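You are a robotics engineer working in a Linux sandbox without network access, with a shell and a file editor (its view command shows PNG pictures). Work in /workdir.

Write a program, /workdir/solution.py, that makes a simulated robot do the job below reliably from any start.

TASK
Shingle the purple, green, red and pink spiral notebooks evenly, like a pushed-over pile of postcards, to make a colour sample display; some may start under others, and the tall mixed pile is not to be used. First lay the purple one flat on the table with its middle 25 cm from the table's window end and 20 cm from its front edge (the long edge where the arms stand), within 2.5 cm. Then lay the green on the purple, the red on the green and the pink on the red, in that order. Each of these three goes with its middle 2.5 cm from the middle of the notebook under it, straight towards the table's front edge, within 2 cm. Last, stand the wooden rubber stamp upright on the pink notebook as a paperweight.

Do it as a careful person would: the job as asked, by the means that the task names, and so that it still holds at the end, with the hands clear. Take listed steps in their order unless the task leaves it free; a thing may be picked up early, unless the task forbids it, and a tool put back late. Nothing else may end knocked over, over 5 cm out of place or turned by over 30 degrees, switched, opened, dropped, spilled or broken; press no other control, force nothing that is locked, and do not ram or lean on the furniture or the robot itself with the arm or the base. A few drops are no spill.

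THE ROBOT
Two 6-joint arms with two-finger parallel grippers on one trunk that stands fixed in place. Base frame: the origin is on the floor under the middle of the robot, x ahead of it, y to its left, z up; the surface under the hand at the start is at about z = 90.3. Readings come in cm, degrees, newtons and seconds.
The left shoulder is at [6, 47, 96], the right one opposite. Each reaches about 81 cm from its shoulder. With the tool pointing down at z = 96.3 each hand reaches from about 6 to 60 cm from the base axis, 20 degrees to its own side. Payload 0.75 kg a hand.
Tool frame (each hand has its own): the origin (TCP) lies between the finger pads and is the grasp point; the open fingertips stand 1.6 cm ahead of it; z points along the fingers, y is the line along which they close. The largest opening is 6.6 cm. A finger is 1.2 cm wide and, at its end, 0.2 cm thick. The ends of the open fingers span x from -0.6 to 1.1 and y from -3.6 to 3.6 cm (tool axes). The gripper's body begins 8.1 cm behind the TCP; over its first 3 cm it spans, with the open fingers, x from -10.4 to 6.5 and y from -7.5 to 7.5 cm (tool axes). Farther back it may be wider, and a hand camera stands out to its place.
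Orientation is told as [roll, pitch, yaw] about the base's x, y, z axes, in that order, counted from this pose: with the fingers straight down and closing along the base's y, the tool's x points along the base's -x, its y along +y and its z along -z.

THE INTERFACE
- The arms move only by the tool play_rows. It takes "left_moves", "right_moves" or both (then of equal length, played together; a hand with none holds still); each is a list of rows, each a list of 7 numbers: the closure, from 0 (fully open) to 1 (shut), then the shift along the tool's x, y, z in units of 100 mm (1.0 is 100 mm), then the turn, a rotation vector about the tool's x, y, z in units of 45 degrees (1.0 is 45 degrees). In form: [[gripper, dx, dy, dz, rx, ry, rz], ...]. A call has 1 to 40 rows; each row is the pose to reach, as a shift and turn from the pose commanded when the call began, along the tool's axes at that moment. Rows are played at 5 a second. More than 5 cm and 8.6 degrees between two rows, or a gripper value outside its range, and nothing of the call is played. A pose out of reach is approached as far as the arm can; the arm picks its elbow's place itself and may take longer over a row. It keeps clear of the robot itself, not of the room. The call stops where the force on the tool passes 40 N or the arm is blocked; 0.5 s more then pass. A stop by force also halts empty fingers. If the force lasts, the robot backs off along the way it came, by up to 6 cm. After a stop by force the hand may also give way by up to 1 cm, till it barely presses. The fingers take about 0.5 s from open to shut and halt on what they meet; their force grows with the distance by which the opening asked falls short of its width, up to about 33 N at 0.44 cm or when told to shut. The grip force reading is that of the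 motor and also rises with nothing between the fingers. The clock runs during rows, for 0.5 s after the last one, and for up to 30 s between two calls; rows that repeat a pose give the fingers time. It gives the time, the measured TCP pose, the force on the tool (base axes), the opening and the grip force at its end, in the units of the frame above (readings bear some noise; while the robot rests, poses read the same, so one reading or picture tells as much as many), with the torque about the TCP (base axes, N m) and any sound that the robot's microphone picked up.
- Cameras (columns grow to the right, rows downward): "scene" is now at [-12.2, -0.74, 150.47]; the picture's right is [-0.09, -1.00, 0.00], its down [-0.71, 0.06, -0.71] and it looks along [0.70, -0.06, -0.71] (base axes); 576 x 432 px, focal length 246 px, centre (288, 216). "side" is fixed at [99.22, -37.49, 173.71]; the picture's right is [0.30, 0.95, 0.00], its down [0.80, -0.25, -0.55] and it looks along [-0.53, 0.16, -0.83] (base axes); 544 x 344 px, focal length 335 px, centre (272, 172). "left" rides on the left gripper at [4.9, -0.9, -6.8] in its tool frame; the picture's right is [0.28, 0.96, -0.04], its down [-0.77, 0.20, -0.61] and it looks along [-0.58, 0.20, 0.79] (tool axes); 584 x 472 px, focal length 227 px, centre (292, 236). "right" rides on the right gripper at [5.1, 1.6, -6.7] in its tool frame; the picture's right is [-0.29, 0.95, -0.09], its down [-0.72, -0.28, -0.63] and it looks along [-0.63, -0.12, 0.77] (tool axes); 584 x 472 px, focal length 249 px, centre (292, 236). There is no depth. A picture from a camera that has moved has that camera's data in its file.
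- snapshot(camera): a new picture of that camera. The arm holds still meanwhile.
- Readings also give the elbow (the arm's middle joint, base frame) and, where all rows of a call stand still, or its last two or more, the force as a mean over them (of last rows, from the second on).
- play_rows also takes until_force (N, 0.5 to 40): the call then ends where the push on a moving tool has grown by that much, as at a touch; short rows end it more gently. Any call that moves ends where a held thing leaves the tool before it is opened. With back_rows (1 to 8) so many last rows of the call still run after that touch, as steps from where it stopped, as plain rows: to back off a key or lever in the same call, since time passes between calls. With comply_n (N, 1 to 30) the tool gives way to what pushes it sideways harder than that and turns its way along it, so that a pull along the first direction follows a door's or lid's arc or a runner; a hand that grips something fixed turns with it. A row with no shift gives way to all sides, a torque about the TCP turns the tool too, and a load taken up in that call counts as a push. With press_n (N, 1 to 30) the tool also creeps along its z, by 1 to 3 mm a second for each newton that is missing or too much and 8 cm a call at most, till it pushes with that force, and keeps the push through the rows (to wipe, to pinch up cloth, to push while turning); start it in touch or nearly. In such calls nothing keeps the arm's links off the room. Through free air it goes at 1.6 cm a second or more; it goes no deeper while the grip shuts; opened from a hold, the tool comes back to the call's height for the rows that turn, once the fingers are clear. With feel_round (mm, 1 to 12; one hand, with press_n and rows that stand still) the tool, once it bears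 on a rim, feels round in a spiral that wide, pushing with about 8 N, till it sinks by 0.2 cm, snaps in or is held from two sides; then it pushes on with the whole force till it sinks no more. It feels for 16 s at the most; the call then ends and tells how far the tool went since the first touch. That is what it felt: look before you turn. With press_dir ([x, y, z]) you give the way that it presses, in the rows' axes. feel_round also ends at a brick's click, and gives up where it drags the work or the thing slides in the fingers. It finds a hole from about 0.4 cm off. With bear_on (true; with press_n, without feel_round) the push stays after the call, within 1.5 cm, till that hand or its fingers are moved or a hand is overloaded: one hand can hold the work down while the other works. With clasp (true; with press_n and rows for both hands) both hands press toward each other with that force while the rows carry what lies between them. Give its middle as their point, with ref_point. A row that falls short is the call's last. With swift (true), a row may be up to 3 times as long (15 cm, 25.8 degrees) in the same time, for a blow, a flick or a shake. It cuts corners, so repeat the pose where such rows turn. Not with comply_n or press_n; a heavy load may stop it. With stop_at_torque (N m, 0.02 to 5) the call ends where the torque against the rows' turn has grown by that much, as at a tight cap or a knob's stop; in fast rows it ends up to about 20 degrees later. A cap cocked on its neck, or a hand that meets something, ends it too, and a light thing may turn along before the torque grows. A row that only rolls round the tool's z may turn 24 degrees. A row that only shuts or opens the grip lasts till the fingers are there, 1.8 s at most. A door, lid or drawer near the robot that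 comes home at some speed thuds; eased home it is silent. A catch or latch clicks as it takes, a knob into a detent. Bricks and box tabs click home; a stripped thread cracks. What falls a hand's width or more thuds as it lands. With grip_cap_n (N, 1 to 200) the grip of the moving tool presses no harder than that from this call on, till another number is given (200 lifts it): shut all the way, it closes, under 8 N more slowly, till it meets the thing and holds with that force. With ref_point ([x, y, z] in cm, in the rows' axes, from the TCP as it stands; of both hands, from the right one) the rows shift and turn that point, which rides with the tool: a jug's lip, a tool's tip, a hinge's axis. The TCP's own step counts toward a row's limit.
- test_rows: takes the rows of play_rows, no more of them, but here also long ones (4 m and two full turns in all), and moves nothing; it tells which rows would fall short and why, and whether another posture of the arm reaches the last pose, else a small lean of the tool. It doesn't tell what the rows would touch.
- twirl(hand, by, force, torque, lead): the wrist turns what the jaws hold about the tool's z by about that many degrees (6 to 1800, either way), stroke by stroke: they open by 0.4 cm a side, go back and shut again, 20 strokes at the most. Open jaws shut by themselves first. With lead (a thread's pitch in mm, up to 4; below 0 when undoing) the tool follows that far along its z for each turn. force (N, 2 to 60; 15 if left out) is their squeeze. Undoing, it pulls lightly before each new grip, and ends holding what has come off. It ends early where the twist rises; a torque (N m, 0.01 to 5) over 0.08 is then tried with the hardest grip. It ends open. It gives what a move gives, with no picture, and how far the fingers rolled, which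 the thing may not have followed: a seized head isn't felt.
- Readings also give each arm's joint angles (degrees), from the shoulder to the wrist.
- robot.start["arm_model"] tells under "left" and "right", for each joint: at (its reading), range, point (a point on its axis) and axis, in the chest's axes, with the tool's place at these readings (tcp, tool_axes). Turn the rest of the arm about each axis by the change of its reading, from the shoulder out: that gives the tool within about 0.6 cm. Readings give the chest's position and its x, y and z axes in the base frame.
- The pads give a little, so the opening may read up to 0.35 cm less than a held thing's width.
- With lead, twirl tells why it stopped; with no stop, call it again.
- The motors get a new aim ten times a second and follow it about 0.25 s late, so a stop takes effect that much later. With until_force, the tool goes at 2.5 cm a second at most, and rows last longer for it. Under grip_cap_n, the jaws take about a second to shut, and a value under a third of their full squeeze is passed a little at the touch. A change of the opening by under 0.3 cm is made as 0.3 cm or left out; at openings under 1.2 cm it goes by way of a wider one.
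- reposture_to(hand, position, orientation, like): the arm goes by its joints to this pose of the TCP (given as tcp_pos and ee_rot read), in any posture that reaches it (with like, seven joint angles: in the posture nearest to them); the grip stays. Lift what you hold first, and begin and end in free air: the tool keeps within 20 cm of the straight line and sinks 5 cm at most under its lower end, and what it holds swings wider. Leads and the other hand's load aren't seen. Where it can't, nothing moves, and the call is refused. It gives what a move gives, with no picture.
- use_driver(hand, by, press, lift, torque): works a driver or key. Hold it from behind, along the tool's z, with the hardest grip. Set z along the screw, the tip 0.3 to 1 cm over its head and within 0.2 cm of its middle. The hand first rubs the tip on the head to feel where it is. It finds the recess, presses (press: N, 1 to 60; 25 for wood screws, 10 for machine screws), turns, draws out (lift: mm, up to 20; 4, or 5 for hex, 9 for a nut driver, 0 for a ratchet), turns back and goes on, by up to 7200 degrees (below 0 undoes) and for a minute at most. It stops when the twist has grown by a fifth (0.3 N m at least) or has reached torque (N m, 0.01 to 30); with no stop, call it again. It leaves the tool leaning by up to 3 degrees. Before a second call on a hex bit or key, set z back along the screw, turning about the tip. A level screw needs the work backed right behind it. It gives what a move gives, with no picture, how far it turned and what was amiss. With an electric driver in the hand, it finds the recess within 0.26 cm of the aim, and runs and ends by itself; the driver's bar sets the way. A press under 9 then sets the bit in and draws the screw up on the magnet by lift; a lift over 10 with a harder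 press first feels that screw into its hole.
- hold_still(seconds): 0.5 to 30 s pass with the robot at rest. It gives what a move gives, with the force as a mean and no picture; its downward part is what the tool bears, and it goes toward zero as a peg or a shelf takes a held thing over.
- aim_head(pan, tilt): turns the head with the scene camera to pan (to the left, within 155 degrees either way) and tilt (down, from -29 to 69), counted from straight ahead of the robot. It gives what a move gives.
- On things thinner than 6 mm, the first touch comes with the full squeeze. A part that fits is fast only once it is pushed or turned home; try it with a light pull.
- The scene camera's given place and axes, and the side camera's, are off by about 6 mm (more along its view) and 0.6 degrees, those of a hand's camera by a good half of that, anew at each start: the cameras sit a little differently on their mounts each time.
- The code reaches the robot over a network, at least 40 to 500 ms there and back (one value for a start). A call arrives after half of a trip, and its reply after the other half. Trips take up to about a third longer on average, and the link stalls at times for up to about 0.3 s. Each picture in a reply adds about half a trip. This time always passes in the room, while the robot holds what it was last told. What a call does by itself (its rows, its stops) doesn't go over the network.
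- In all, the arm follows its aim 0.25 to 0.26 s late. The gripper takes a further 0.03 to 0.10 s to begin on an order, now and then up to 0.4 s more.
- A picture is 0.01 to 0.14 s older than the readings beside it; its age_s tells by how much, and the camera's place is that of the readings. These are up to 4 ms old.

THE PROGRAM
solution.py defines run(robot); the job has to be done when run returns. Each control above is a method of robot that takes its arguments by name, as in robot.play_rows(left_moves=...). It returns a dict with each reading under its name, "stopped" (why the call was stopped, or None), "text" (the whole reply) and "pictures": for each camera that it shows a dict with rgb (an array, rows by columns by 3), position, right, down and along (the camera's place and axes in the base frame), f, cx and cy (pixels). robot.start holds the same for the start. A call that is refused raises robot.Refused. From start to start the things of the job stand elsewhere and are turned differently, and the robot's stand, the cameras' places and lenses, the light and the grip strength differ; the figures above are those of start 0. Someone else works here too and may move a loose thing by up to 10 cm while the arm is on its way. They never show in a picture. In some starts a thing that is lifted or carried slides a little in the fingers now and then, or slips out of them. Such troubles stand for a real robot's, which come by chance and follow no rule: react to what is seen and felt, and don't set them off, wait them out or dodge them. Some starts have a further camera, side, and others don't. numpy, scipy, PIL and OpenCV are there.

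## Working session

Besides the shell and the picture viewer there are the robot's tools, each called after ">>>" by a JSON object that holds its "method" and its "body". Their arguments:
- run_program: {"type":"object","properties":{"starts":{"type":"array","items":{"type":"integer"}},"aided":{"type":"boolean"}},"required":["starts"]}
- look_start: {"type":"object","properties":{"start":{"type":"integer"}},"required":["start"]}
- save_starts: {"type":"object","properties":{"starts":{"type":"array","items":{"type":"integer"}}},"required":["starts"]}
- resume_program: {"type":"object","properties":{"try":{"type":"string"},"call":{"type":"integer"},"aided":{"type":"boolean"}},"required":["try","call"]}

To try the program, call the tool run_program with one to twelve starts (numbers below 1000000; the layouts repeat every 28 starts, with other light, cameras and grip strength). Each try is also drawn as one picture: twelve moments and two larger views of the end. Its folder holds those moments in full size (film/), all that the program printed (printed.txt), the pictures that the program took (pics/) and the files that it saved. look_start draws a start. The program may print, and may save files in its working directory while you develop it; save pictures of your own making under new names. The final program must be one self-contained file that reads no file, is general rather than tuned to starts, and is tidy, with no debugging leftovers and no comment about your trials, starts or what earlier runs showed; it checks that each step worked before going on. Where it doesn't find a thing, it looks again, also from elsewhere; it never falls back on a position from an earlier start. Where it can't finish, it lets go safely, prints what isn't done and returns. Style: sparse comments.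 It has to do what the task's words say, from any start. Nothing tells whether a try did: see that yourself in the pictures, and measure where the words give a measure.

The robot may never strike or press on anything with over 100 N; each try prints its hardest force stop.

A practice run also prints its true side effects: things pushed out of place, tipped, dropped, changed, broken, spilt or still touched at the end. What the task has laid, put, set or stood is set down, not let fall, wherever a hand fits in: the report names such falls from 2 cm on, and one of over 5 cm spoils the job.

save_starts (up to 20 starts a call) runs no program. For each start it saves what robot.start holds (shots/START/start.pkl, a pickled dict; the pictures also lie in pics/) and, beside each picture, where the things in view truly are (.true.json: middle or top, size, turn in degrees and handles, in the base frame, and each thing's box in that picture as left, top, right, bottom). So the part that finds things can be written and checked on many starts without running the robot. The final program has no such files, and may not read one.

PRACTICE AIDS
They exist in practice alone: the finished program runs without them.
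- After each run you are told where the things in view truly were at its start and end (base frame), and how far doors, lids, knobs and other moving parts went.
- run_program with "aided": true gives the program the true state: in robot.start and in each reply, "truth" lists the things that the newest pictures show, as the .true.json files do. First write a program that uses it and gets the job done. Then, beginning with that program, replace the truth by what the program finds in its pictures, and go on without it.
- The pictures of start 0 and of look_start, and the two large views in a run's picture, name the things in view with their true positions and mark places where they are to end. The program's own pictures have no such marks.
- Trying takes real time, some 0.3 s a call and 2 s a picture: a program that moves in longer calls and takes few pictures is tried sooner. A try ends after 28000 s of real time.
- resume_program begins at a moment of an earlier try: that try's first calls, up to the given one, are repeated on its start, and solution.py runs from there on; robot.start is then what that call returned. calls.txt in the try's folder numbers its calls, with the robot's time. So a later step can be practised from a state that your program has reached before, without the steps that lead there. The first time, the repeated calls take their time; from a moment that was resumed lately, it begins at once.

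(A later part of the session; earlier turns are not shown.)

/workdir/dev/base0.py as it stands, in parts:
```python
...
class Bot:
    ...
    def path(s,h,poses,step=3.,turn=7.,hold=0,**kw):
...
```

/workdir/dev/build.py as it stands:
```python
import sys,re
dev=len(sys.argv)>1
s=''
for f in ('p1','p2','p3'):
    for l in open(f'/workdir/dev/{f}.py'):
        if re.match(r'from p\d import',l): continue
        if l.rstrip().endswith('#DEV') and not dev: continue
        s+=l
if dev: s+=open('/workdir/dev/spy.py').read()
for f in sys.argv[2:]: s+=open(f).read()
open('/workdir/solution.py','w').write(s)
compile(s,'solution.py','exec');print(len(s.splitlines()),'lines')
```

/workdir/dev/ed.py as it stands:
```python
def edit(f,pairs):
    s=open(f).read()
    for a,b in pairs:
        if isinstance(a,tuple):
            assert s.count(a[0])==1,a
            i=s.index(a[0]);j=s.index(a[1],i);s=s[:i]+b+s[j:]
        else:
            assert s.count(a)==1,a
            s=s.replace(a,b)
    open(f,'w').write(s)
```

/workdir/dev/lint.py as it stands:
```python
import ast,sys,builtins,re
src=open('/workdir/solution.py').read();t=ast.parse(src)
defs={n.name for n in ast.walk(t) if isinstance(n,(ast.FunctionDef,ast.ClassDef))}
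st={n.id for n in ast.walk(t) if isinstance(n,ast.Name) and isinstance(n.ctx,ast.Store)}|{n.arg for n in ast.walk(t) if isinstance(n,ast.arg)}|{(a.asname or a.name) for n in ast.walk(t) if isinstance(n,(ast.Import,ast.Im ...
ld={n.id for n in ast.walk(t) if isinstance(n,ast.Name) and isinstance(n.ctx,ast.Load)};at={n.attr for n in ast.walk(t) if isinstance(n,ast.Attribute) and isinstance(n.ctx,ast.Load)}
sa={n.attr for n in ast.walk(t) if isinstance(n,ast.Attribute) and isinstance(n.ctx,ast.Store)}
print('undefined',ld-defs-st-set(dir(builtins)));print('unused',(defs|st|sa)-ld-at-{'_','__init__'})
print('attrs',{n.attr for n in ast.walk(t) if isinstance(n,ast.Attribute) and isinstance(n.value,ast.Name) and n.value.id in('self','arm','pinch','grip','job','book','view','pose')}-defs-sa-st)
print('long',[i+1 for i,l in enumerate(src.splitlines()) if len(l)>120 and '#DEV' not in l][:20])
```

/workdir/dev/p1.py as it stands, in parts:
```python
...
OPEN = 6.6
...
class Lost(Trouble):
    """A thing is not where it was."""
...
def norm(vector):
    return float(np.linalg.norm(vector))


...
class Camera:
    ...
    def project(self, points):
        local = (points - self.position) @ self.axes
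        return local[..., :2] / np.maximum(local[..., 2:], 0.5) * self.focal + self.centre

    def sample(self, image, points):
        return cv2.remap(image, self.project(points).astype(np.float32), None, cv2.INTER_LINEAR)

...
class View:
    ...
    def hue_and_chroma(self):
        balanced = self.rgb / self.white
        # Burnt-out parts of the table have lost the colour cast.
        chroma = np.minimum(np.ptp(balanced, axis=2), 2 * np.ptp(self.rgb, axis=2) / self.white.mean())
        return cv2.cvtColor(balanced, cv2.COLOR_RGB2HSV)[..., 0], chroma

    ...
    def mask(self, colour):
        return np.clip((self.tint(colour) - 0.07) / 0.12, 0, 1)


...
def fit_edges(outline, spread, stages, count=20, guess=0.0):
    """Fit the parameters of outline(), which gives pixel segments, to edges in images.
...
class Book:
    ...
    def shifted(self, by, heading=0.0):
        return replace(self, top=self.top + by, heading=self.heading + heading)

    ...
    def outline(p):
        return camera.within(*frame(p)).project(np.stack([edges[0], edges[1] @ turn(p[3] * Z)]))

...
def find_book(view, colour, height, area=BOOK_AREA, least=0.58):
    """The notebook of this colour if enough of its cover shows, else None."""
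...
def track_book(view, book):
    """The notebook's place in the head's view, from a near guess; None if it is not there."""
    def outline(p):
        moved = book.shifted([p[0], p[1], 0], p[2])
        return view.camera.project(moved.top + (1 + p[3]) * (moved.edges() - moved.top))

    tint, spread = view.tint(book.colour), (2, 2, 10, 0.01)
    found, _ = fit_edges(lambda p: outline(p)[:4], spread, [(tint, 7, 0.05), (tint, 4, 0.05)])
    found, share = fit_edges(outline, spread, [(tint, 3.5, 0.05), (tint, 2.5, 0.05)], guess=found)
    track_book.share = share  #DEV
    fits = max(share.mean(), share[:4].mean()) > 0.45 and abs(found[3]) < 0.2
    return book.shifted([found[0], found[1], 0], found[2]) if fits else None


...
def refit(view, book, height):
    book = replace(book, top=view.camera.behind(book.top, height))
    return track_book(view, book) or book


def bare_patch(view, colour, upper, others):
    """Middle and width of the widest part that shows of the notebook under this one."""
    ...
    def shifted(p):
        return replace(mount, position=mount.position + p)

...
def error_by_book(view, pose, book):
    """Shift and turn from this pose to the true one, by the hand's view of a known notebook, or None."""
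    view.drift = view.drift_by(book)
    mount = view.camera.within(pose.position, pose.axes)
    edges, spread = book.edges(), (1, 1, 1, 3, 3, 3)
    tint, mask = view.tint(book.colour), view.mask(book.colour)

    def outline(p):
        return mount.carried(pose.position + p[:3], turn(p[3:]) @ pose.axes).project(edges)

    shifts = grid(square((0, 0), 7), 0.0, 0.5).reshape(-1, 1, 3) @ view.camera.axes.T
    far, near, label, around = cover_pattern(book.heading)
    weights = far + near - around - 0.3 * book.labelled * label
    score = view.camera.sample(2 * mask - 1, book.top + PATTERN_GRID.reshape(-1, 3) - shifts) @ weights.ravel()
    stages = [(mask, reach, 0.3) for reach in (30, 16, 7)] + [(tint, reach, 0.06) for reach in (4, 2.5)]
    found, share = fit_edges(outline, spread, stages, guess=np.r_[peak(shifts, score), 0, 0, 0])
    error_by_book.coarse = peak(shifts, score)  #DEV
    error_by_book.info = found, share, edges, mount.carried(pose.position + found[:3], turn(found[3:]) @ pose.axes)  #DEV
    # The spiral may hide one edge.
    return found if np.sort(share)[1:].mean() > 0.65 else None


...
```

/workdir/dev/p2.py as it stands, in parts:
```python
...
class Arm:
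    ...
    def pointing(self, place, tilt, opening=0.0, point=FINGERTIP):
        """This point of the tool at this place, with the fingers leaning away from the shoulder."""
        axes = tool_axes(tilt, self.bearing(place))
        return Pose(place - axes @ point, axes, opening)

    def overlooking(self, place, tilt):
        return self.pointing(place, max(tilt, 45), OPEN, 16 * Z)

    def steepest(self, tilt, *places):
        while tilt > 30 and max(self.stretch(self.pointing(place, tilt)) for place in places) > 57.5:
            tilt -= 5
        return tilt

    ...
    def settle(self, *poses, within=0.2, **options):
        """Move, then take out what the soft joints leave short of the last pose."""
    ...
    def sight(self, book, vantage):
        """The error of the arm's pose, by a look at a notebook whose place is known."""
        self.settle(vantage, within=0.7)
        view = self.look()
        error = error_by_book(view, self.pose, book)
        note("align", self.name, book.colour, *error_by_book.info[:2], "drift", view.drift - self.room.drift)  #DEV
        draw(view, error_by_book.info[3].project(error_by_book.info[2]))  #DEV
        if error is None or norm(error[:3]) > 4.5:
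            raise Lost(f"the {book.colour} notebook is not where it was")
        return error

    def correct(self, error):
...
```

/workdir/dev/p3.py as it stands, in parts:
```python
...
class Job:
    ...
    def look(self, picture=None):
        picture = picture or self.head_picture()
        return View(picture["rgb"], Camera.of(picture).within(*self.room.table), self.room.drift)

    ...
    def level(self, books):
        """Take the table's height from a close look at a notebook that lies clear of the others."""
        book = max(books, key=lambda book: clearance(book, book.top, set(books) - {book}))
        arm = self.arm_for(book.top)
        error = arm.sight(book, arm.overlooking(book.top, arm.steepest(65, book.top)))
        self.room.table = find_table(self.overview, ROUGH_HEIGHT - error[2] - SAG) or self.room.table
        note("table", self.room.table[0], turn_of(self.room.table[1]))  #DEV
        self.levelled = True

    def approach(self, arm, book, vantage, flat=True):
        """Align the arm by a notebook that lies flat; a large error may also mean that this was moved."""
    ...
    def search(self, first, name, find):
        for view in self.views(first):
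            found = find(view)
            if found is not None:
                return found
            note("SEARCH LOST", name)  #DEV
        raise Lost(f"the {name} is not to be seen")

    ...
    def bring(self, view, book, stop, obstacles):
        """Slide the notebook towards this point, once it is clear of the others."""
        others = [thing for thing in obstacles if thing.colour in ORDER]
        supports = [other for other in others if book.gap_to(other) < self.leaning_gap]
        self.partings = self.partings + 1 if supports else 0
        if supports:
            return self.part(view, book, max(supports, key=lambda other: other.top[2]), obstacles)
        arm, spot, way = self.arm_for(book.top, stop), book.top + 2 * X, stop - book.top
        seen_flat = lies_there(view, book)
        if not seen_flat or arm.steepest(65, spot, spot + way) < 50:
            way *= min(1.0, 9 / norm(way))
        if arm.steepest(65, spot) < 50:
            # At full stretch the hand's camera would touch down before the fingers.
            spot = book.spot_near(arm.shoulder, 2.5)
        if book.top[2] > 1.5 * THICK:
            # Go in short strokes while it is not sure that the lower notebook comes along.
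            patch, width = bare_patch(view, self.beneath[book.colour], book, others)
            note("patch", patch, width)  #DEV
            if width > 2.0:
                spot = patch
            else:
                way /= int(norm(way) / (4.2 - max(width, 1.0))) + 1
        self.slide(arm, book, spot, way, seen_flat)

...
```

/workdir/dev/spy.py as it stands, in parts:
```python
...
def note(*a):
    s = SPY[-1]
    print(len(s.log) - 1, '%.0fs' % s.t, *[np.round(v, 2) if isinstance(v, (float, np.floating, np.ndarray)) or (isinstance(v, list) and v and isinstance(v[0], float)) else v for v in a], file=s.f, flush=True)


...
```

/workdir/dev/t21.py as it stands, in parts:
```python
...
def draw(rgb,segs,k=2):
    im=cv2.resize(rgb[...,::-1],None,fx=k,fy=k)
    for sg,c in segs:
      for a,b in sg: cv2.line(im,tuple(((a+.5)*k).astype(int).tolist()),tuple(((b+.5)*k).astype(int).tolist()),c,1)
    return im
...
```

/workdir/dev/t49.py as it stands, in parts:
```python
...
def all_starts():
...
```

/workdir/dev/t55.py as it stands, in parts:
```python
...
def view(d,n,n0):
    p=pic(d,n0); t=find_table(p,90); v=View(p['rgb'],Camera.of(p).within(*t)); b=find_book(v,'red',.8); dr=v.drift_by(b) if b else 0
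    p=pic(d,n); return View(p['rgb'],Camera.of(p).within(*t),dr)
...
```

```bash
cd /workdir/dev; python3 - <<'EOF'
from t55 import *
ims=[]
for d,ns in ('064_start4027',(5,)),('064_start4036',(5,24,38)):
    d='/workdir/runs/'+d; have=sorted(int(os.path.basename(f)[:3]) for f in glob.glob(d+'/pics/*_scene.png')); print(have[:14])
    for n in ns:
        n=min(h for h in have if h>=n); v=view(d,n,5); u=v.camera.project(np.array([12,-38,1.])).astype(int); sl=np.s_[u[1]-30:u[1]+30,u[0]-30:u[0]+30]
        b=find_book(v,'purple',1.6); print(n,v.white,v.drift,b,find_book.score)
        m=np.dstack([v.mask('violet'),v.mask('green'),v.mask('purple')])*255
        ims.append(cv2.resize(np.vstack([pic(d,n)['rgb'][sl][...,::-1],m[sl].astype(np.uint8)]),None,fx=5,fy=5,interpolation=cv2.INTER_NEAREST))
        if n==5:
            pts=np.array([[[12+x,-38.2,1.6] for x in (-5.3,-2,-1,0.5,2,3,4,5,5.6,7,9)]])
            print(v.camera.sample(v.rgb,pts)[0].T.round()); print(v.camera.sample(v.hue_and_chroma[1],pts)[0]); print(v.camera.sample(v.hue_and_chroma[0],pts)[0].round())
f=sorted(glob.glob('/workdir/runs/064_start4036/pics/*_right.png')); print([os.path.basename(x)[:3] for x in f[:8]])
h=cv2.imread([x for x in f if int(os.path.basename(x)[:3])>=39][0])
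cv2.imwrite('/tmp/a.png',np.hstack(ims+[cv2.resize(h[:,100:480],(483,600))]))
EOF
```

```text
[0, 5, 6, 11, 14, 23, 28, 35, 41, 47, 53, 59, 65, 71]
5 [211.3  210.73 230.29] -7.09808349609375 Book(colour='purple', top=array([ 11.98, -37.89,   1.6 ]), heading=np.float64(0.3065672096540381), labelled=True, slope=0.0) 0.7364691
[[154. 170. 199. 228. 232. 235. 237. 239. 240. 230. 216.]
 [118. 134. 142. 153. 163. 173. 189. 209. 221. 225. 215.]
 [186. 200. 217. 224. 226. 227. 227. 226. 227. 232. 231.]]
[0.25 0.23 0.28 0.35 0.32 0.29 0.22 0.15 0.15 0.05 0.02]
[281. 284. 299. 318. 322. 326. 336.  28.  24.  45.  54.]
[0, 5, 6, 11, 21, 26, 35, 40, 48, 53, 57, 65, 70, 75]
5 [215.43 238.85 230.94] -5.8107757568359375 Book(colour='purple', top=array([ 12.39, -39.06,   1.6 ]), heading=np.float64(1.0644747186408439), labelled=True, slope=0.0) 0.75659376
[[168. 190. 195. 242. 254. 254. 254. 255. 254. 252. 245.]
 [140. 172. 168. 182. 193. 210. 238. 254. 254. 255. 254.]
 [199. 216. 231. 247. 252. 253. 254. 255. 254. 254. 251.]]
[0.28 0.21 0.3  0.36 0.37 0.3  0.14 0.   0.   0.03 0.07]
[283. 285. 281. 309. 314. 317. 327. 340. 341. 341. 341.]
26 [214.65 240.16 230.98] -5.8107757568359375 Book(colour='purple', top=array([ 11.47, -39.28,   1.6 ]), heading=np.float64(1.0518767618647318), labelled=True, slope=0.0) 0.8131296
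40 [214.51 240.24 230.99] -5.8107757568359375 Book(colour='purple', top=array([  8.63, -39.77,   1.6 ]), heading=np.float64(0.4251818716724201), labelled=True, slope=0.0) 0.8529951
['000', '008', '013', '029', '043', '056', '060', '074']
```

View /tmp/a.png

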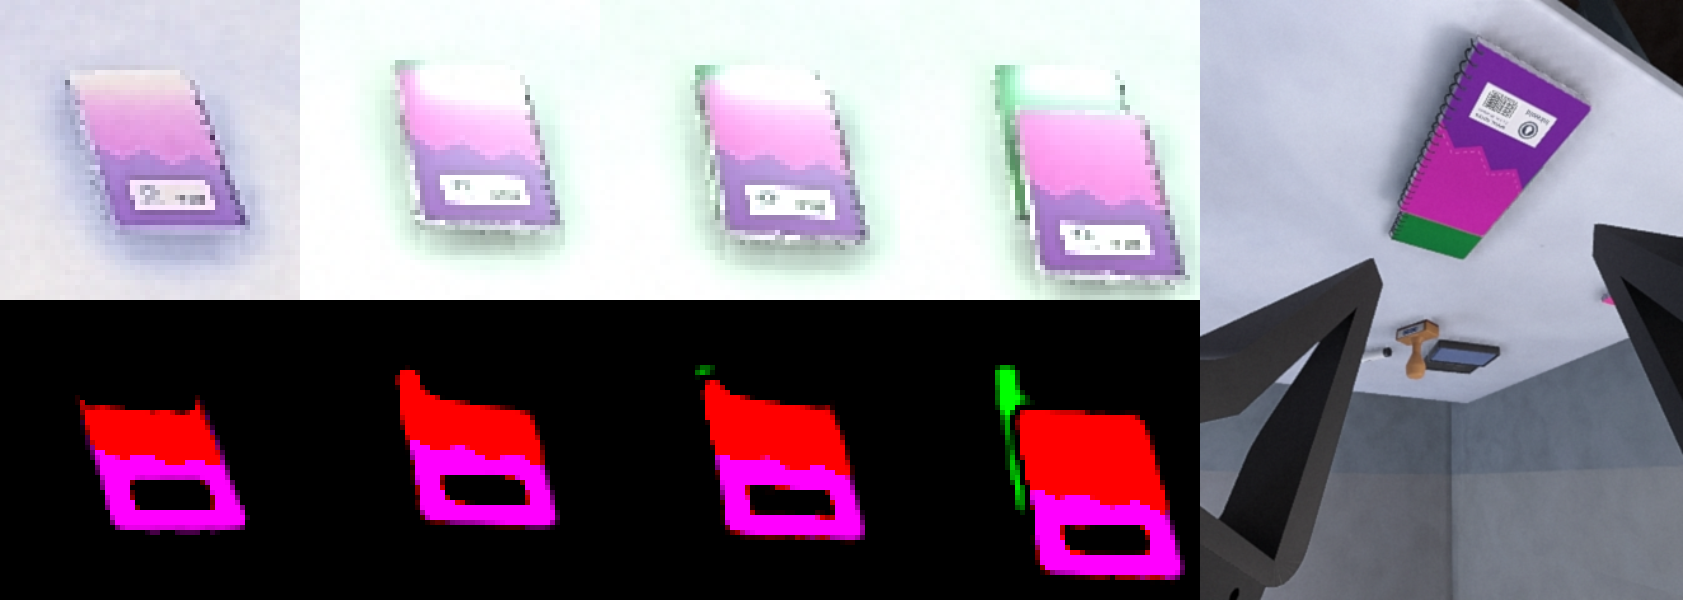

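```bash
cd /workdir/dev; python3 - <<'EOF'
from ed import edit
edit('p1.py',[('''    found, _ = fit_edges(lambda p: outline(p)[:4], spread, [(tint, 7, 0.05), (tint, 4, 0.05)])
    found, share = fit_edges(outline, spread, [(tint, 3.5, 0.05), (tint, 2.5, 0.05)], guess=found)
''','''    rough, _ = fit_edges(lambda p: outline(p)[:4], spread, [(tint, 7, 0.05), (tint, 4, 0.05)])
    # The border of a glare can lead the rough fit astray.
    fine = [fit_edges(outline, spread, [(tint, 3.5, 0.05), (tint, 2.5, 0.05)], guess=guess) for guess in (rough, 0.0)]
    found, share = max(fine, key=lambda fit: fit[1].sum())
'''),
('''    """Shift and turn from this pose to the true one, by the hand's view of a known notebook, or None."""''',
'''    """Shift and turn from this pose to the true one, by the hand's view of a known notebook, and how well it fits."""'''),
('''    return found if np.sort(share)[1:].mean() > 0.65 else None''','''    return found, np.sort(share)[1:].mean()''')])
edit('p2.py',[('''        self.settle(vantage, within=0.7)
        view = self.look()
        error = error_by_book(view, self.pose, book)
        note("align", self.name, book.colour, *error_by_book.info[:2], "drift", view.drift - self.room.drift)  #DEV
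        draw(view, error_by_book.info[3].project(error_by_book.info[2]))  #DEV
        if error is None or norm(error[:3]) > 4.5:
            raise Lost(f"the {book.colour} notebook is not where it was")
        return error
''','''        for _ in range(2):
            self.settle(vantage, within=0.7)
            view = self.look()
            error, fit = error_by_book(view, self.pose, book)
            note("align", self.name, book.colour, *error_by_book.info[:2], "drift", view.drift - self.room.drift)  #DEV
            draw(view, error_by_book.info[3].project(error_by_book.info[2]))  #DEV
            if fit < 0.25 or norm(error[:3]) > 4.5:
                break
            if fit > 0.65:
                return error
            # Part of the notebook is out of view from here.
            vantage = vantage.shifted(-error[:3] * [1, 1, 0])
        raise Lost(f"the {book.colour} notebook is not where it was")
'''),
('''    def overlooking(self, place, tilt):
        return self.pointing(place, max(tilt, 45), OPEN, 16 * Z)''','''    def overlooking(self, place, tilt=65):
        return self.pointing(place, max(self.steepest(tilt, place), 45), OPEN, 16 * Z)''')])
s=open('p3.py').read()
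print(s.count('arm.overlooking(book.top, arm.steepest(65, book.top))'))
s=s.replace('arm.overlooking(book.top, arm.steepest(65, book.top))','arm.overlooking(book.top)')
open('p3.py','w').write(s)
edit('p3.py',[('''            patch, width = bare_patch(view, self.beneath[book.colour], book, others)
''','''            self.approach(arm, book, arm.overlooking(book.top), seen_flat)
            patches = [bare_patch(look, self.beneath[book.colour], book, others) for look in (view, arm.look())]
            patch, width = max(patches, key=lambda patch: patch[1])
            note("patches", *patches[0], *patches[1])  #DEV
''')])
EOF
python3 - <<'EOF'
import sys; sys.path.insert(0,'/workdir/dev')
from t55 import *
def one(a):
    s,(d,n)=a; v=view(d,n,n); o=[s]
    for c in 'purple','red':
        b=find_book(v,c,1.6,least=.4); r=refit(v,b,1.6); o+=[*(r.top-b.top)[:2],track_book.share.mean()]
    return o
with Pool(8) as P: R=np.array(P.map(one,list(all_starts().items())))
print(np.percentile(R[:,1:],[0,1,50,99,100],axis=0).T)
EOF
python3 build.py dev
```

```text
2
[[-0.01 -0.01 -0.    0.01  0.03]
 [-0.02 -0.01  0.    0.01  0.01]
 [ 0.82  0.86  1.    1.    1.  ]
 [-0.02 -0.01 -0.    0.01  0.01]
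 [-0.01 -0.01 -0.    0.01  0.01]
 [ 0.91  0.91  1.    1.    1.  ]]
1437 lines
```

>>> {"method": "run_program", "body": {"starts": [4027,4036,4032,779], "aided": true}}

```text
start 4027: the program ran to its end; ended at 380 s after 266 calls; force stops 0; side effects: none; picture: runs/065_start4027/film.png
truly, at the start (base frame, cm): spiral notebook middle [41.9, -29.0, 91.2], turned -90.0 degrees; packing table window end top [57.8, -15.7, 90.1], turned -90.0 degrees; spiral notebook middle [43.4, -29.0, 90.4], turned -90.0 degrees; spiral notebook middle [41.7, -2.0, 91.2], turned -90.0 degrees; spiral notebook middle [43.2, -1.6, 90.4], turned -90.0 degrees; rubber stamp middle [67.1, -24.8, 94.0], turned 138.0 degrees; notebook cover middle [41.7, -1.8, 91.6], turned to -0.0 degrees (shut 0.0, open 185.0); notebook cover middle [43.2, -1.8, 90.8], turned to -0.0 degrees (shut 0.0, open 185.0); notebook cover middle [41.9, -28.8, 91.6], turned to -0.0 degrees (shut 0.0, open 185.0); notebook cover middle [43.4, -28.8, 90.8], turned to -0.0 degrees (shut 0.0, open 185.0); tape end middle [41.5, -62.2, 100.6], its own corners [[37.1, -61.0, 98.9], [37.1, -63.4, 98.9], [45.8, -63.4, 102.6], [45.8, -61.0, 102.6]], 100% lying open; tape reel middle [46.8, -62.2, 97.4], turned to 0.1 degrees (shut 0.0, open 360.0); tape dispenser middle [44.8, -62.2, 94.7], turned -90.0 degrees
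truly, at the end (base frame, cm): spiral notebook middle [50.2, -16.4, 90.4], turned -88.0 degrees; packing table window end top [57.8, -15.7, 90.1], turned -90.0 degrees; spiral notebook middle [48.2, -16.9, 91.2], turned -88.0 degrees; spiral notebook middle [45.5, -17.3, 92.0], turned -87.0 degrees; spiral notebook middle [43.2, -17.1, 92.8], turned -88.0 degrees; rubber stamp middle [44.7, -17.5, 97.2], turned 155.0 degrees; tape reel middle [46.8, -62.2, 97.4], turned to 0.1 degrees (shut 0.0, open 360.0); tape dispenser middle [44.8, -62.2, 94.7], turned -90.0 degrees; notebook cover middle [43.2, -17.3, 93.2], turned to -0.0 degrees (shut 0.0, open 185.0); notebook cover middle [45.5, -17.1, 92.4], turned to -0.0 degrees (shut 0.0, open 185.0); notebook cover middle [48.2, -16.8, 91.6], turned to -0.0 degrees (shut 0.0, open 185.0); notebook cover middle [50.2, -16.2, 90.8], turned to -0.0 degrees (shut 0.0, open 185.0); wire nippers middle [62.0, -55.3, 90.6], turned -79.0 degrees; nipper handle middle [61.4, -59.4, 90.6], turned to -0.0 degrees (shut 0.0, open 16.0)
truly, parts that move: notebook cover turns from 0 (shut) to 185 (open) degrees: -0 at the start, -0 to -0 on the way, -0 at the end; notebook cover turns from 0 (shut) to 185 (open) degrees: -0 at the start, -0 to -0 on the way, -0 at the end; notebook cover turns from 0 (shut) to 185 (open) degrees: -0 at the start, -0 to -0 on the way, -0 at the end; notebook cover turns from 0 (shut) to 185 (open) degrees: -0 at the start, -0 to -0 on the way, -0 at the end; tape reel turns from 0 (shut) to 360 (open) degrees: 0.1 at the start, 0.1 to 0.1 on the way, 0.1 at the end; nipper handle turns from 0 (shut) to 16 (open) degrees: -0 at the start, -0 to -0 on the way, -0 at the end; notebook cover turns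 from 0 (shut) to 185 (open) degrees: -0 at the start, -0 to -0 on the way, -0 at the end; notebook cover turns from 0 (shut) to 185 (open) degrees: -0 at the start, -0 to -0 on the way, -0 at the end
Done.

start 4036: the program ran to its end; ended at 336 s after 240 calls; force stops 0; side effects: none; picture: runs/065_start4036/film.png
truly, at the start (base frame, cm): spiral notebook middle [41.2, -25.7, 92.0], turned -94.0 degrees; packing table window end top [58.2, -13.8, 90.9], turned -94.0 degrees; spiral notebook middle [42.7, -25.8, 91.2], turned -94.0 degrees; spiral notebook middle [43.2, 1.2, 92.0], turned -94.0 degrees; spiral notebook middle [44.8, 1.4, 91.2], turned -94.0 degrees; rubber stamp middle [67.7, -21.7, 94.8], turned -32.0 degrees; notebook cover middle [43.3, 1.4, 92.4], turned to -0.0 degrees (shut 0.0, open 185.0); notebook cover middle [44.8, 1.2, 91.6], turned to -0.0 degrees (shut 0.0, open 185.0); notebook cover middle [41.2, -25.6, 92.4], turned to -0.0 degrees (shut 0.0, open 185.0); notebook cover middle [42.7, -25.7, 91.6], turned to -0.0 degrees (shut 0.0, open 185.0); tape end middle [38.0, -58.8, 101.4], its own corners [[33.8, -57.3, 99.7], [33.6, -59.7, 99.7], [42.2, -60.4, 103.4], [42.4, -58.0, 103.4]], 100% lying open; tape reel middle [43.4, -59.3, 98.2], turned to 0.1 degrees (shut 0.0, open 360.0); tape dispenser middle [41.4, -59.1, 95.5], turned -95.0 degrees; wire nippers middle [62.3, -52.5, 91.4], turned -77.0 degrees
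truly, at the end (base frame, cm): spiral notebook middle [50.0, -13.2, 91.2], turned -90.0 degrees; packing table window end top [58.2, -13.8, 90.9], turned -94.0 degrees; spiral notebook middle [48.2, -13.1, 92.0], turned -92.0 degrees; spiral notebook middle [45.9, -13.1, 92.8], turned -91.0 degrees; spiral notebook middle [43.5, -12.7, 93.6], turned -93.0 degrees; rubber stamp middle [44.4, -13.1, 98.0], turned -12.0 degrees; tape end middle [38.0, -58.8, 101.4], its own corners [[33.8, -57.3, 99.7], [33.6, -59.7, 99.7], [42.2, -60.4, 103.4], [42.4, -58.0, 103.4]], 100% lying open; tape reel middle [43.4, -59.3, 98.2], turned to 0.1 degrees (shut 0.0, open 360.0); tape dispenser middle [41.4, -59.1, 95.5], turned -95.0 degrees; wire nippers middle [62.3, -52.5, 91.4], turned -77.0 degrees; notebook cover middle [43.5, -12.9, 94.0], turned to -0.0 degrees (shut 0.0, open 185.0); notebook cover middle [45.9, -12.9, 93.2], turned to -0.0 degrees (shut 0.0, open 185.0); nipper handle middle [61.9, -56.7, 91.4], turned to -0.0 degrees (shut 0.0, open 16.0); notebook cover middle [48.2, -13.0, 92.4], turned to -0.0 degrees (shut 0.0, open 185.0); notebook cover middle [50.0, -13.0, 91.6], turned to -0.0 degrees (shut 0.0, open 185.0); notebook cover middle [64.1, -63.7, 95.6], turned to -0.0 degrees (shut 0.0, open 185.0)
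truly, parts that move: notebook cover turns from 0 (shut) to 185 (open) degrees: -0 at the start, -0 to -0 on the way, -0 at the end; notebook cover turns from 0 (shut) to 185 (open) degrees: -0 at the start, -0 to -0 on the way, -0 at the end; notebook cover turns from 0 (shut) to 185 (open) degrees: -0 at the start, -0 to -0 on the way, -0 at the end; notebook cover turns from 0 (shut) to 185 (open) degrees: -0 at the start, -0 to -0 on the way, -0 at the end; tape reel turns from 0 (shut) to 360 (open) degrees: 0.1 at the start, 0.1 to 0.1 on the way, 0.1 at the end; nipper handle turns from 0 (shut) to 16 (open) degrees: -0 at the start, -0 to -0 on the way, -0 at the end; notebook cover turns from 0 (shut) to 185 (open) degrees: -0 at the start, -0 to -0 on the way, -0 at the end; notebook cover turns from 0 (shut) to 185 (open) degrees: -0 at the start, -0 to -0 on the way, -0 at the end
Done.

start 4032: the program ran to its end; ended at 383 s after 255 calls; force stops 0; side effects: none; picture: runs/065_start4032/film.png
truly, at the start (base frame, cm): spiral notebook middle [39.7, -28.6, 91.5], turned -91.0 degrees; packing table window end top [55.8, -15.6, 90.3], turned -91.0 degrees; spiral notebook middle [41.2, -28.7, 90.7], turned -91.0 degrees; spiral notebook middle [40.0, -1.6, 91.5], turned -91.0 degrees; spiral notebook middle [41.5, -1.3, 90.7], turned -91.0 degrees; rubber stamp middle [63.3, -20.6, 94.2], turned -87.0 degrees; notebook cover middle [40.0, -1.5, 91.9], turned to -0.0 degrees (shut 0.0, open 185.0); notebook cover middle [41.5, -1.5, 91.1], turned to -0.0 degrees (shut 0.0, open 185.0); notebook cover middle [39.7, -28.5, 91.9], turned to -0.0 degrees (shut 0.0, open 185.0); notebook cover middle [41.2, -28.5, 91.1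], turned to -0.0 degrees (shut 0.0, open 185.0); tape end middle [38.7, -61.9, 100.9], its own corners [[34.3, -60.6, 99.2], [34.3, -63.0, 99.2], [43.0, -63.1, 102.9], [43.0, -60.7, 102.9]], 100% lying open; tape reel middle [44.0, -62.0, 97.7], turned to 0.1 degrees (shut 0.0, open 360.0); tape dispenser middle [42.0, -61.9, 94.9], turned -91.0 degrees; wire nippers middle [61.8, -48.1, 90.8], turned -94.0 degrees
truly, at the end (base frame, cm): spiral notebook middle [48.0, -15.9, 90.7], turned -89.0 degrees; packing table window end top [55.8, -15.6, 90.3], turned -91.0 degrees; spiral notebook middle [45.9, -16.3, 91.5], turned -87.0 degrees; spiral notebook middle [43.5, -16.2, 92.3], turned -88.0 degrees; spiral notebook middle [41.1, -15.9, 93.1], turned -89.0 degrees; rubber stamp middle [42.0, -16.2, 97.4], turned -76.0 degrees; tape end middle [38.7, -61.9, 100.9], its own corners [[34.3, -60.6, 99.2], [34.3, -63.0, 99.2], [43.0, -63.1, 102.9], [43.0, -60.7, 102.9]], 100% lying open; tape reel middle [44.0, -62.0, 97.7], turned to 0.1 degrees (shut 0.0, open 360.0); tape dispenser middle [42.0, -61.9, 94.9], turned -91.0 degrees; notebook cover middle [41.1, -16.1, 93.5], turned to -0.0 degrees (shut 0.0, open 185.0); notebook cover middle [43.5, -16.0, 92.7], turned to -0.0 degrees (shut 0.0, open 185.0); notebook cover middle [45.9, -16.1, 91.9], turned to -0.0 degrees (shut 0.0, open 185.0); notebook cover middle [48.0, -15.8, 91.1], turned to -0.0 degrees (shut 0.0, open 185.0); wire nippers middle [61.8, -48.1, 90.8], turned -94.0 degrees; nipper handle middle [60.2, -51.9, 90.8], turned to -0.0 degrees (shut 0.0, open 16.0)
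truly, parts that move: notebook cover turns from 0 (shut) to 185 (open) degrees: -0 at the start, -0 to -0 on the way, -0 at the end; notebook cover turns from 0 (shut) to 185 (open) degrees: -0 at the start, -0 to -0 on the way, -0 at the end; notebook cover turns from 0 (shut) to 185 (open) degrees: -0 at the start, -0 to -0 on the way, -0 at the end; notebook cover turns from 0 (shut) to 185 (open) degrees: -0 at the start, -0 to -0 on the way, -0 at the end; tape reel turns from 0 (shut) to 360 (open) degrees: 0.1 at the start, 0.1 to 0.1 on the way, 0.1 at the end; nipper handle turns from 0 (shut) to 16 (open) degrees: -0 at the start, -0 to -0 on the way, -0 at the end; notebook cover turns from 0 (shut) to 185 (open) degrees: -0 at the start, -0 to -0 on the way, -0 at the end; notebook cover turns from 0 (shut) to 185 (open) degrees: -0 at the start, -0 to -0 on the way, -0 at the end
Done.

start 779: the program ran to its end; ended at 410 s after 249 calls; force stops 0; side effects: none; picture: runs/065_start779/film.png
truly, at the start (base frame, cm): spiral notebook middle [41.9, -29.0, 91.2], turned -90.0 degrees; packing table window end top [57.8, -15.7, 90.1], turned -90.0 degrees; spiral notebook middle [43.4, -29.0, 90.4], turned -90.0 degrees; spiral notebook middle [41.7, -2.0, 91.2], turned -90.0 degrees; spiral notebook middle [43.2, -1.6, 90.4], turned -90.0 degrees; rubber stamp middle [67.1, -24.8, 94.0], turned 138.0 degrees; notebook cover middle [41.7, -1.8, 91.6], turned to -0.0 degrees (shut 0.0, open 185.0); notebook cover middle [43.2, -1.8, 90.8], turned to -0.0 degrees (shut 0.0, open 185.0); notebook cover middle [41.9, -28.8, 91.6], turned to -0.0 degrees (shut 0.0, open 185.0); notebook cover middle [43.4, -28.8, 90.8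], turned to -0.0 degrees (shut 0.0, open 185.0); tape end middle [41.5, -62.2, 100.6], its own corners [[37.1, -61.1, 98.9], [37.1, -63.5, 98.9], [45.7, -63.4, 102.6], [45.7, -61.0, 102.6]], 100% lying open; tape reel middle [46.8, -62.2, 97.4], turned to 0.1 degrees (shut 0.0, open 360.0); tape dispenser middle [44.8, -62.2, 94.7], turned -90.0 degrees
truly, at the end (base frame, cm): spiral notebook middle [50.1, -15.8, 90.4], turned -87.0 degrees; packing table window end top [57.8, -15.7, 90.1], turned -90.0 degrees; spiral notebook middle [48.1, -15.9, 91.2], turned -85.0 degrees; spiral notebook middle [45.3, -16.1, 92.0], turned -88.0 degrees; spiral notebook middle [42.7, -15.9, 92.8], turned -86.0 degrees; rubber stamp middle [44.9, -16.6, 97.2], turned 156.0 degrees; tape end middle [41.5, -62.2, 100.6], its own corners [[37.1, -61.1, 98.9], [37.1, -63.5, 98.9], [45.7, -63.4, 102.6], [45.7, -61.0, 102.6]], 100% lying open; tape reel middle [46.8, -62.2, 97.4], turned to 0.1 degrees (shut 0.0, open 360.0); tape dispenser middle [44.8, -62.2, 94.7], turned -90.0 degrees; notebook cover middle [42.8, -16.1, 93.2], turned to -0.0 degrees (shut 0.0, open 185.0); notebook cover middle [45.3, -16.0, 92.4], turned to -0.0 degrees (shut 0.0, open 185.0); notebook cover middle [48.0, -15.8, 91.6], turned to -0.0 degrees (shut 0.0, open 185.0); notebook cover middle [50.1, -15.6, 90.8], turned to -0.0 degrees (shut 0.0, open 185.0); wire nippers middle [62.0, -55.3, 90.6], turned -79.0 degrees; nipper handle middle [61.4, -59.4, 90.6], turned to -0.0 degrees (shut 0.0, open 16.0)
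truly, parts that move: notebook cover turns from 0 (shut) to 185 (open) degrees: -0 at the start, -0 to -0 on the way, -0 at the end; notebook cover turns from 0 (shut) to 185 (open) degrees: -0 at the start, -0 to -0 on the way, -0 at the end; notebook cover turns from 0 (shut) to 185 (open) degrees: -0 at the start, -0 to -0 on the way, -0 at the end; notebook cover turns from 0 (shut) to 185 (open) degrees: -0 at the start, -0 to -0 on the way, -0 at the end; tape reel turns from 0 (shut) to 360 (open) degrees: 0.1 at the start, 0.1 to 0.1 on the way, 0.1 at the end; nipper handle turns from 0 (shut) to 16 (open) degrees: -0 at the start, -0 to -0 on the way, -0 at the end; notebook cover turns from 0 (shut) to 185 (open) degrees: -0 at the start, -0 to -0 on the way, -0 at the end; notebook cover turns from 0 (shut) to 185 (open) degrees: -0 at the start, -0 to -0 on the way, -0 at the end
Done.
```

```bash
cd /workdir/dev; cp p1.py p1_i.py; cp p2.py p2_i.py; cp p3.py p3_i.py; python3 fin.py 65; python3 pp.py 65 all; cat > pw.py <<'EOF'
import glob,re,sys,numpy as np
V=lambda s:np.array(s.split(),float)
for f in sorted(glob.glob(f'/workdir/runs/0{sys.argv[1]}*/notes.txt')):
    T=[];o=[]
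    for l in open(f):
        if 'truth' in l: T+=[V(t) for t in re.findall(r's\[(.*?)\]',l)]
        g=re.search(r'align \w+ (\w+)',l)
        if g: c=g[1]
        g=re.search(r'patches \[(.*?)\] (\S+) \[(.*?)\] (\S+)',l)
        if g:
            side=[t for t in T if (t[1]<-30)==(c=='purple') and abs(t[1]+25)>5]
            up=[t for t in side if t[2]>.9][-1]; lo=[t for t in side if t[2]<.6][-1]
            o.append(f'{c[0]} {lo[0]-up[0]:.1f}:{float(g[2]):.1f}/{float(g[4]):.1f}')
    print(f.split('/')[3],*o,sep='  ')
EOF
python3 pw.py 65
```

```text
65 4027 (0.4 -0.6 y2 t0) (0.5 -0.5 y2 t0) (-0.2 -0.4 y3 t0) (0.2 0.2 y2 t0) stamp [ 1.5 -0.4  4.4] 0
65 4032 (0.2 -0.4 y2 t0) (0.4 -0.4 y4 t0) (0.1 0.1 y3 t0) (0.1 0.3 y2 t0) stamp [ 0.9 -0.3  4.3] 0
65 4036 (-0.2 -0.0 y4 t0) (0.7 -0.0 y2 t0) (0.2 -0.2 y3 t0) (0.1 0.2 y1 t0) stamp [ 0.9 -0.3  4.4] 0
65 779 (0.3 -0.0 y3 t0) (0.5 -0.1 y5 t0) (-0.3 -0.2 y2 t0) (-0.1 0.2 y4 t0) stamp [ 2.2 -0.7  4.4] 0
[0.18, -0.11, 2.51] [0.28, 0.27, 1.03]
l top 2 lower [0.  0.  0.  0.1 0.1 0.1] upper [0.1 0.2 0.3 0.6]
l patch 1 lower [0.9 0.9 0.9 0.9 0.9 0.9] upper [0.9 0.9 0.9 0.9]
   065_start4036 139 w2.0 [-7.9  0. ] up [-7.3  0.3] lo [-7.3  0.3] step 2.9 gap 1.8 tip [ 0.4 -0.3 -0. ] zd -0.1
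r top 23 lower [0.  0.9 0.9 1.  1.1 1.2] upper [0.4 0.9 1.  1.2]
r patch 1 lower [1. 1. 1. 1. 1. 1.] upper [1. 1. 1. 1.]
   065_start4036 42 w3.2 [-6.1 -0. ] up [-5.9 -0.3] lo [-5.9 -0.5] step 4.4 gap 2.5 tip [ 0.7  0.6 -0.4] zd -0.2
065_start4027  p 1.5:0.0/0.8  p 1.6:0.0/0.8  p 1.4:0.0/0.8  r 1.5:1.1/0.8  r 1.5:1.2/0.8  r 1.5:1.2/0.8  r 1.7:1.2/0.8
065_start4032  p 1.5:0.0/0.6  p 1.6:0.0/0.8  p 1.7:0.0/0.8  r 1.5:1.2/0.8  r 1.4:1.1/0.8  r 1.6:1.2/0.8  r 1.6:1.2/0.8
065_start4036  p 1.5:0.0/0.8  p 2.4:1.1/1.6  p 4.4:1.2/3.2  r 1.6:1.2/0.6  r 1.6:1.2/0.8  r 2.9:2.0/1.6
065_start779  p 1.5:0.0/0.4  p 1.6:0.0/0.8  p 1.6:0.6/0.6  r 1.5:1.2/0.8  r 1.5:1.2/0.8  r 1.6:1.2/0.8  r 1.7:1.2/0.8
```

```bash
cd /workdir/dev; python3 build.py; python3 lint.py; timeout 500 python3 t41.py 200 2>&1 | tail -4 | cut -c1-250
```

```text
1311 lines
undefined set()
unused {'run'}
attrs set()
long []
  File "/workdir/solution.py", line 371, in edge_shares
    _, seen = find_steps(view.tint(book.colour), view.camera.project(book.edges()[:4]), 3, 0.05, 20)
                         ^^^^^^^^^
AttributeError: 'NoneType' object has no attribute 'tint'
```

```bash
cd /workdir/dev; grep -n "bare_patch\|^import\|^from" t41.py | head; sed -i 's/^\(.*\)\.bare_patch *=/\1.lies_there=lambda *a:True; \1.bare_patch=/' t41.py; grep -n "lies_there" t41.py | cut -c1-200
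```

```text
1:import sys,time,importlib.util,numpy as np
3:from S import *
5:S.bare_patch=lambda v,c,b,o:(b.top,1.5)
5:S.lies_there=lambda *a:True; S.bare_patch=lambda v,c,b,o:(b.top,1.5)
```

```bash
cd /workdir/dev; sed -i '5a S.Arm.look=lambda a:None; S.Job.approach=lambda *a,**k:None' t41.py; timeout 550 python3 t41.py 200 2>&1 | tail -4 | cut -c1-250
```

```text
  File "/workdir/solution.py", line 1129, in bring
    self.approach(arm, book, arm.overlooking(book.top), seen_flat)
                             ^^^^^^^^^^^^^^^
AttributeError: 'A' object has no attribute 'overlooking'
```

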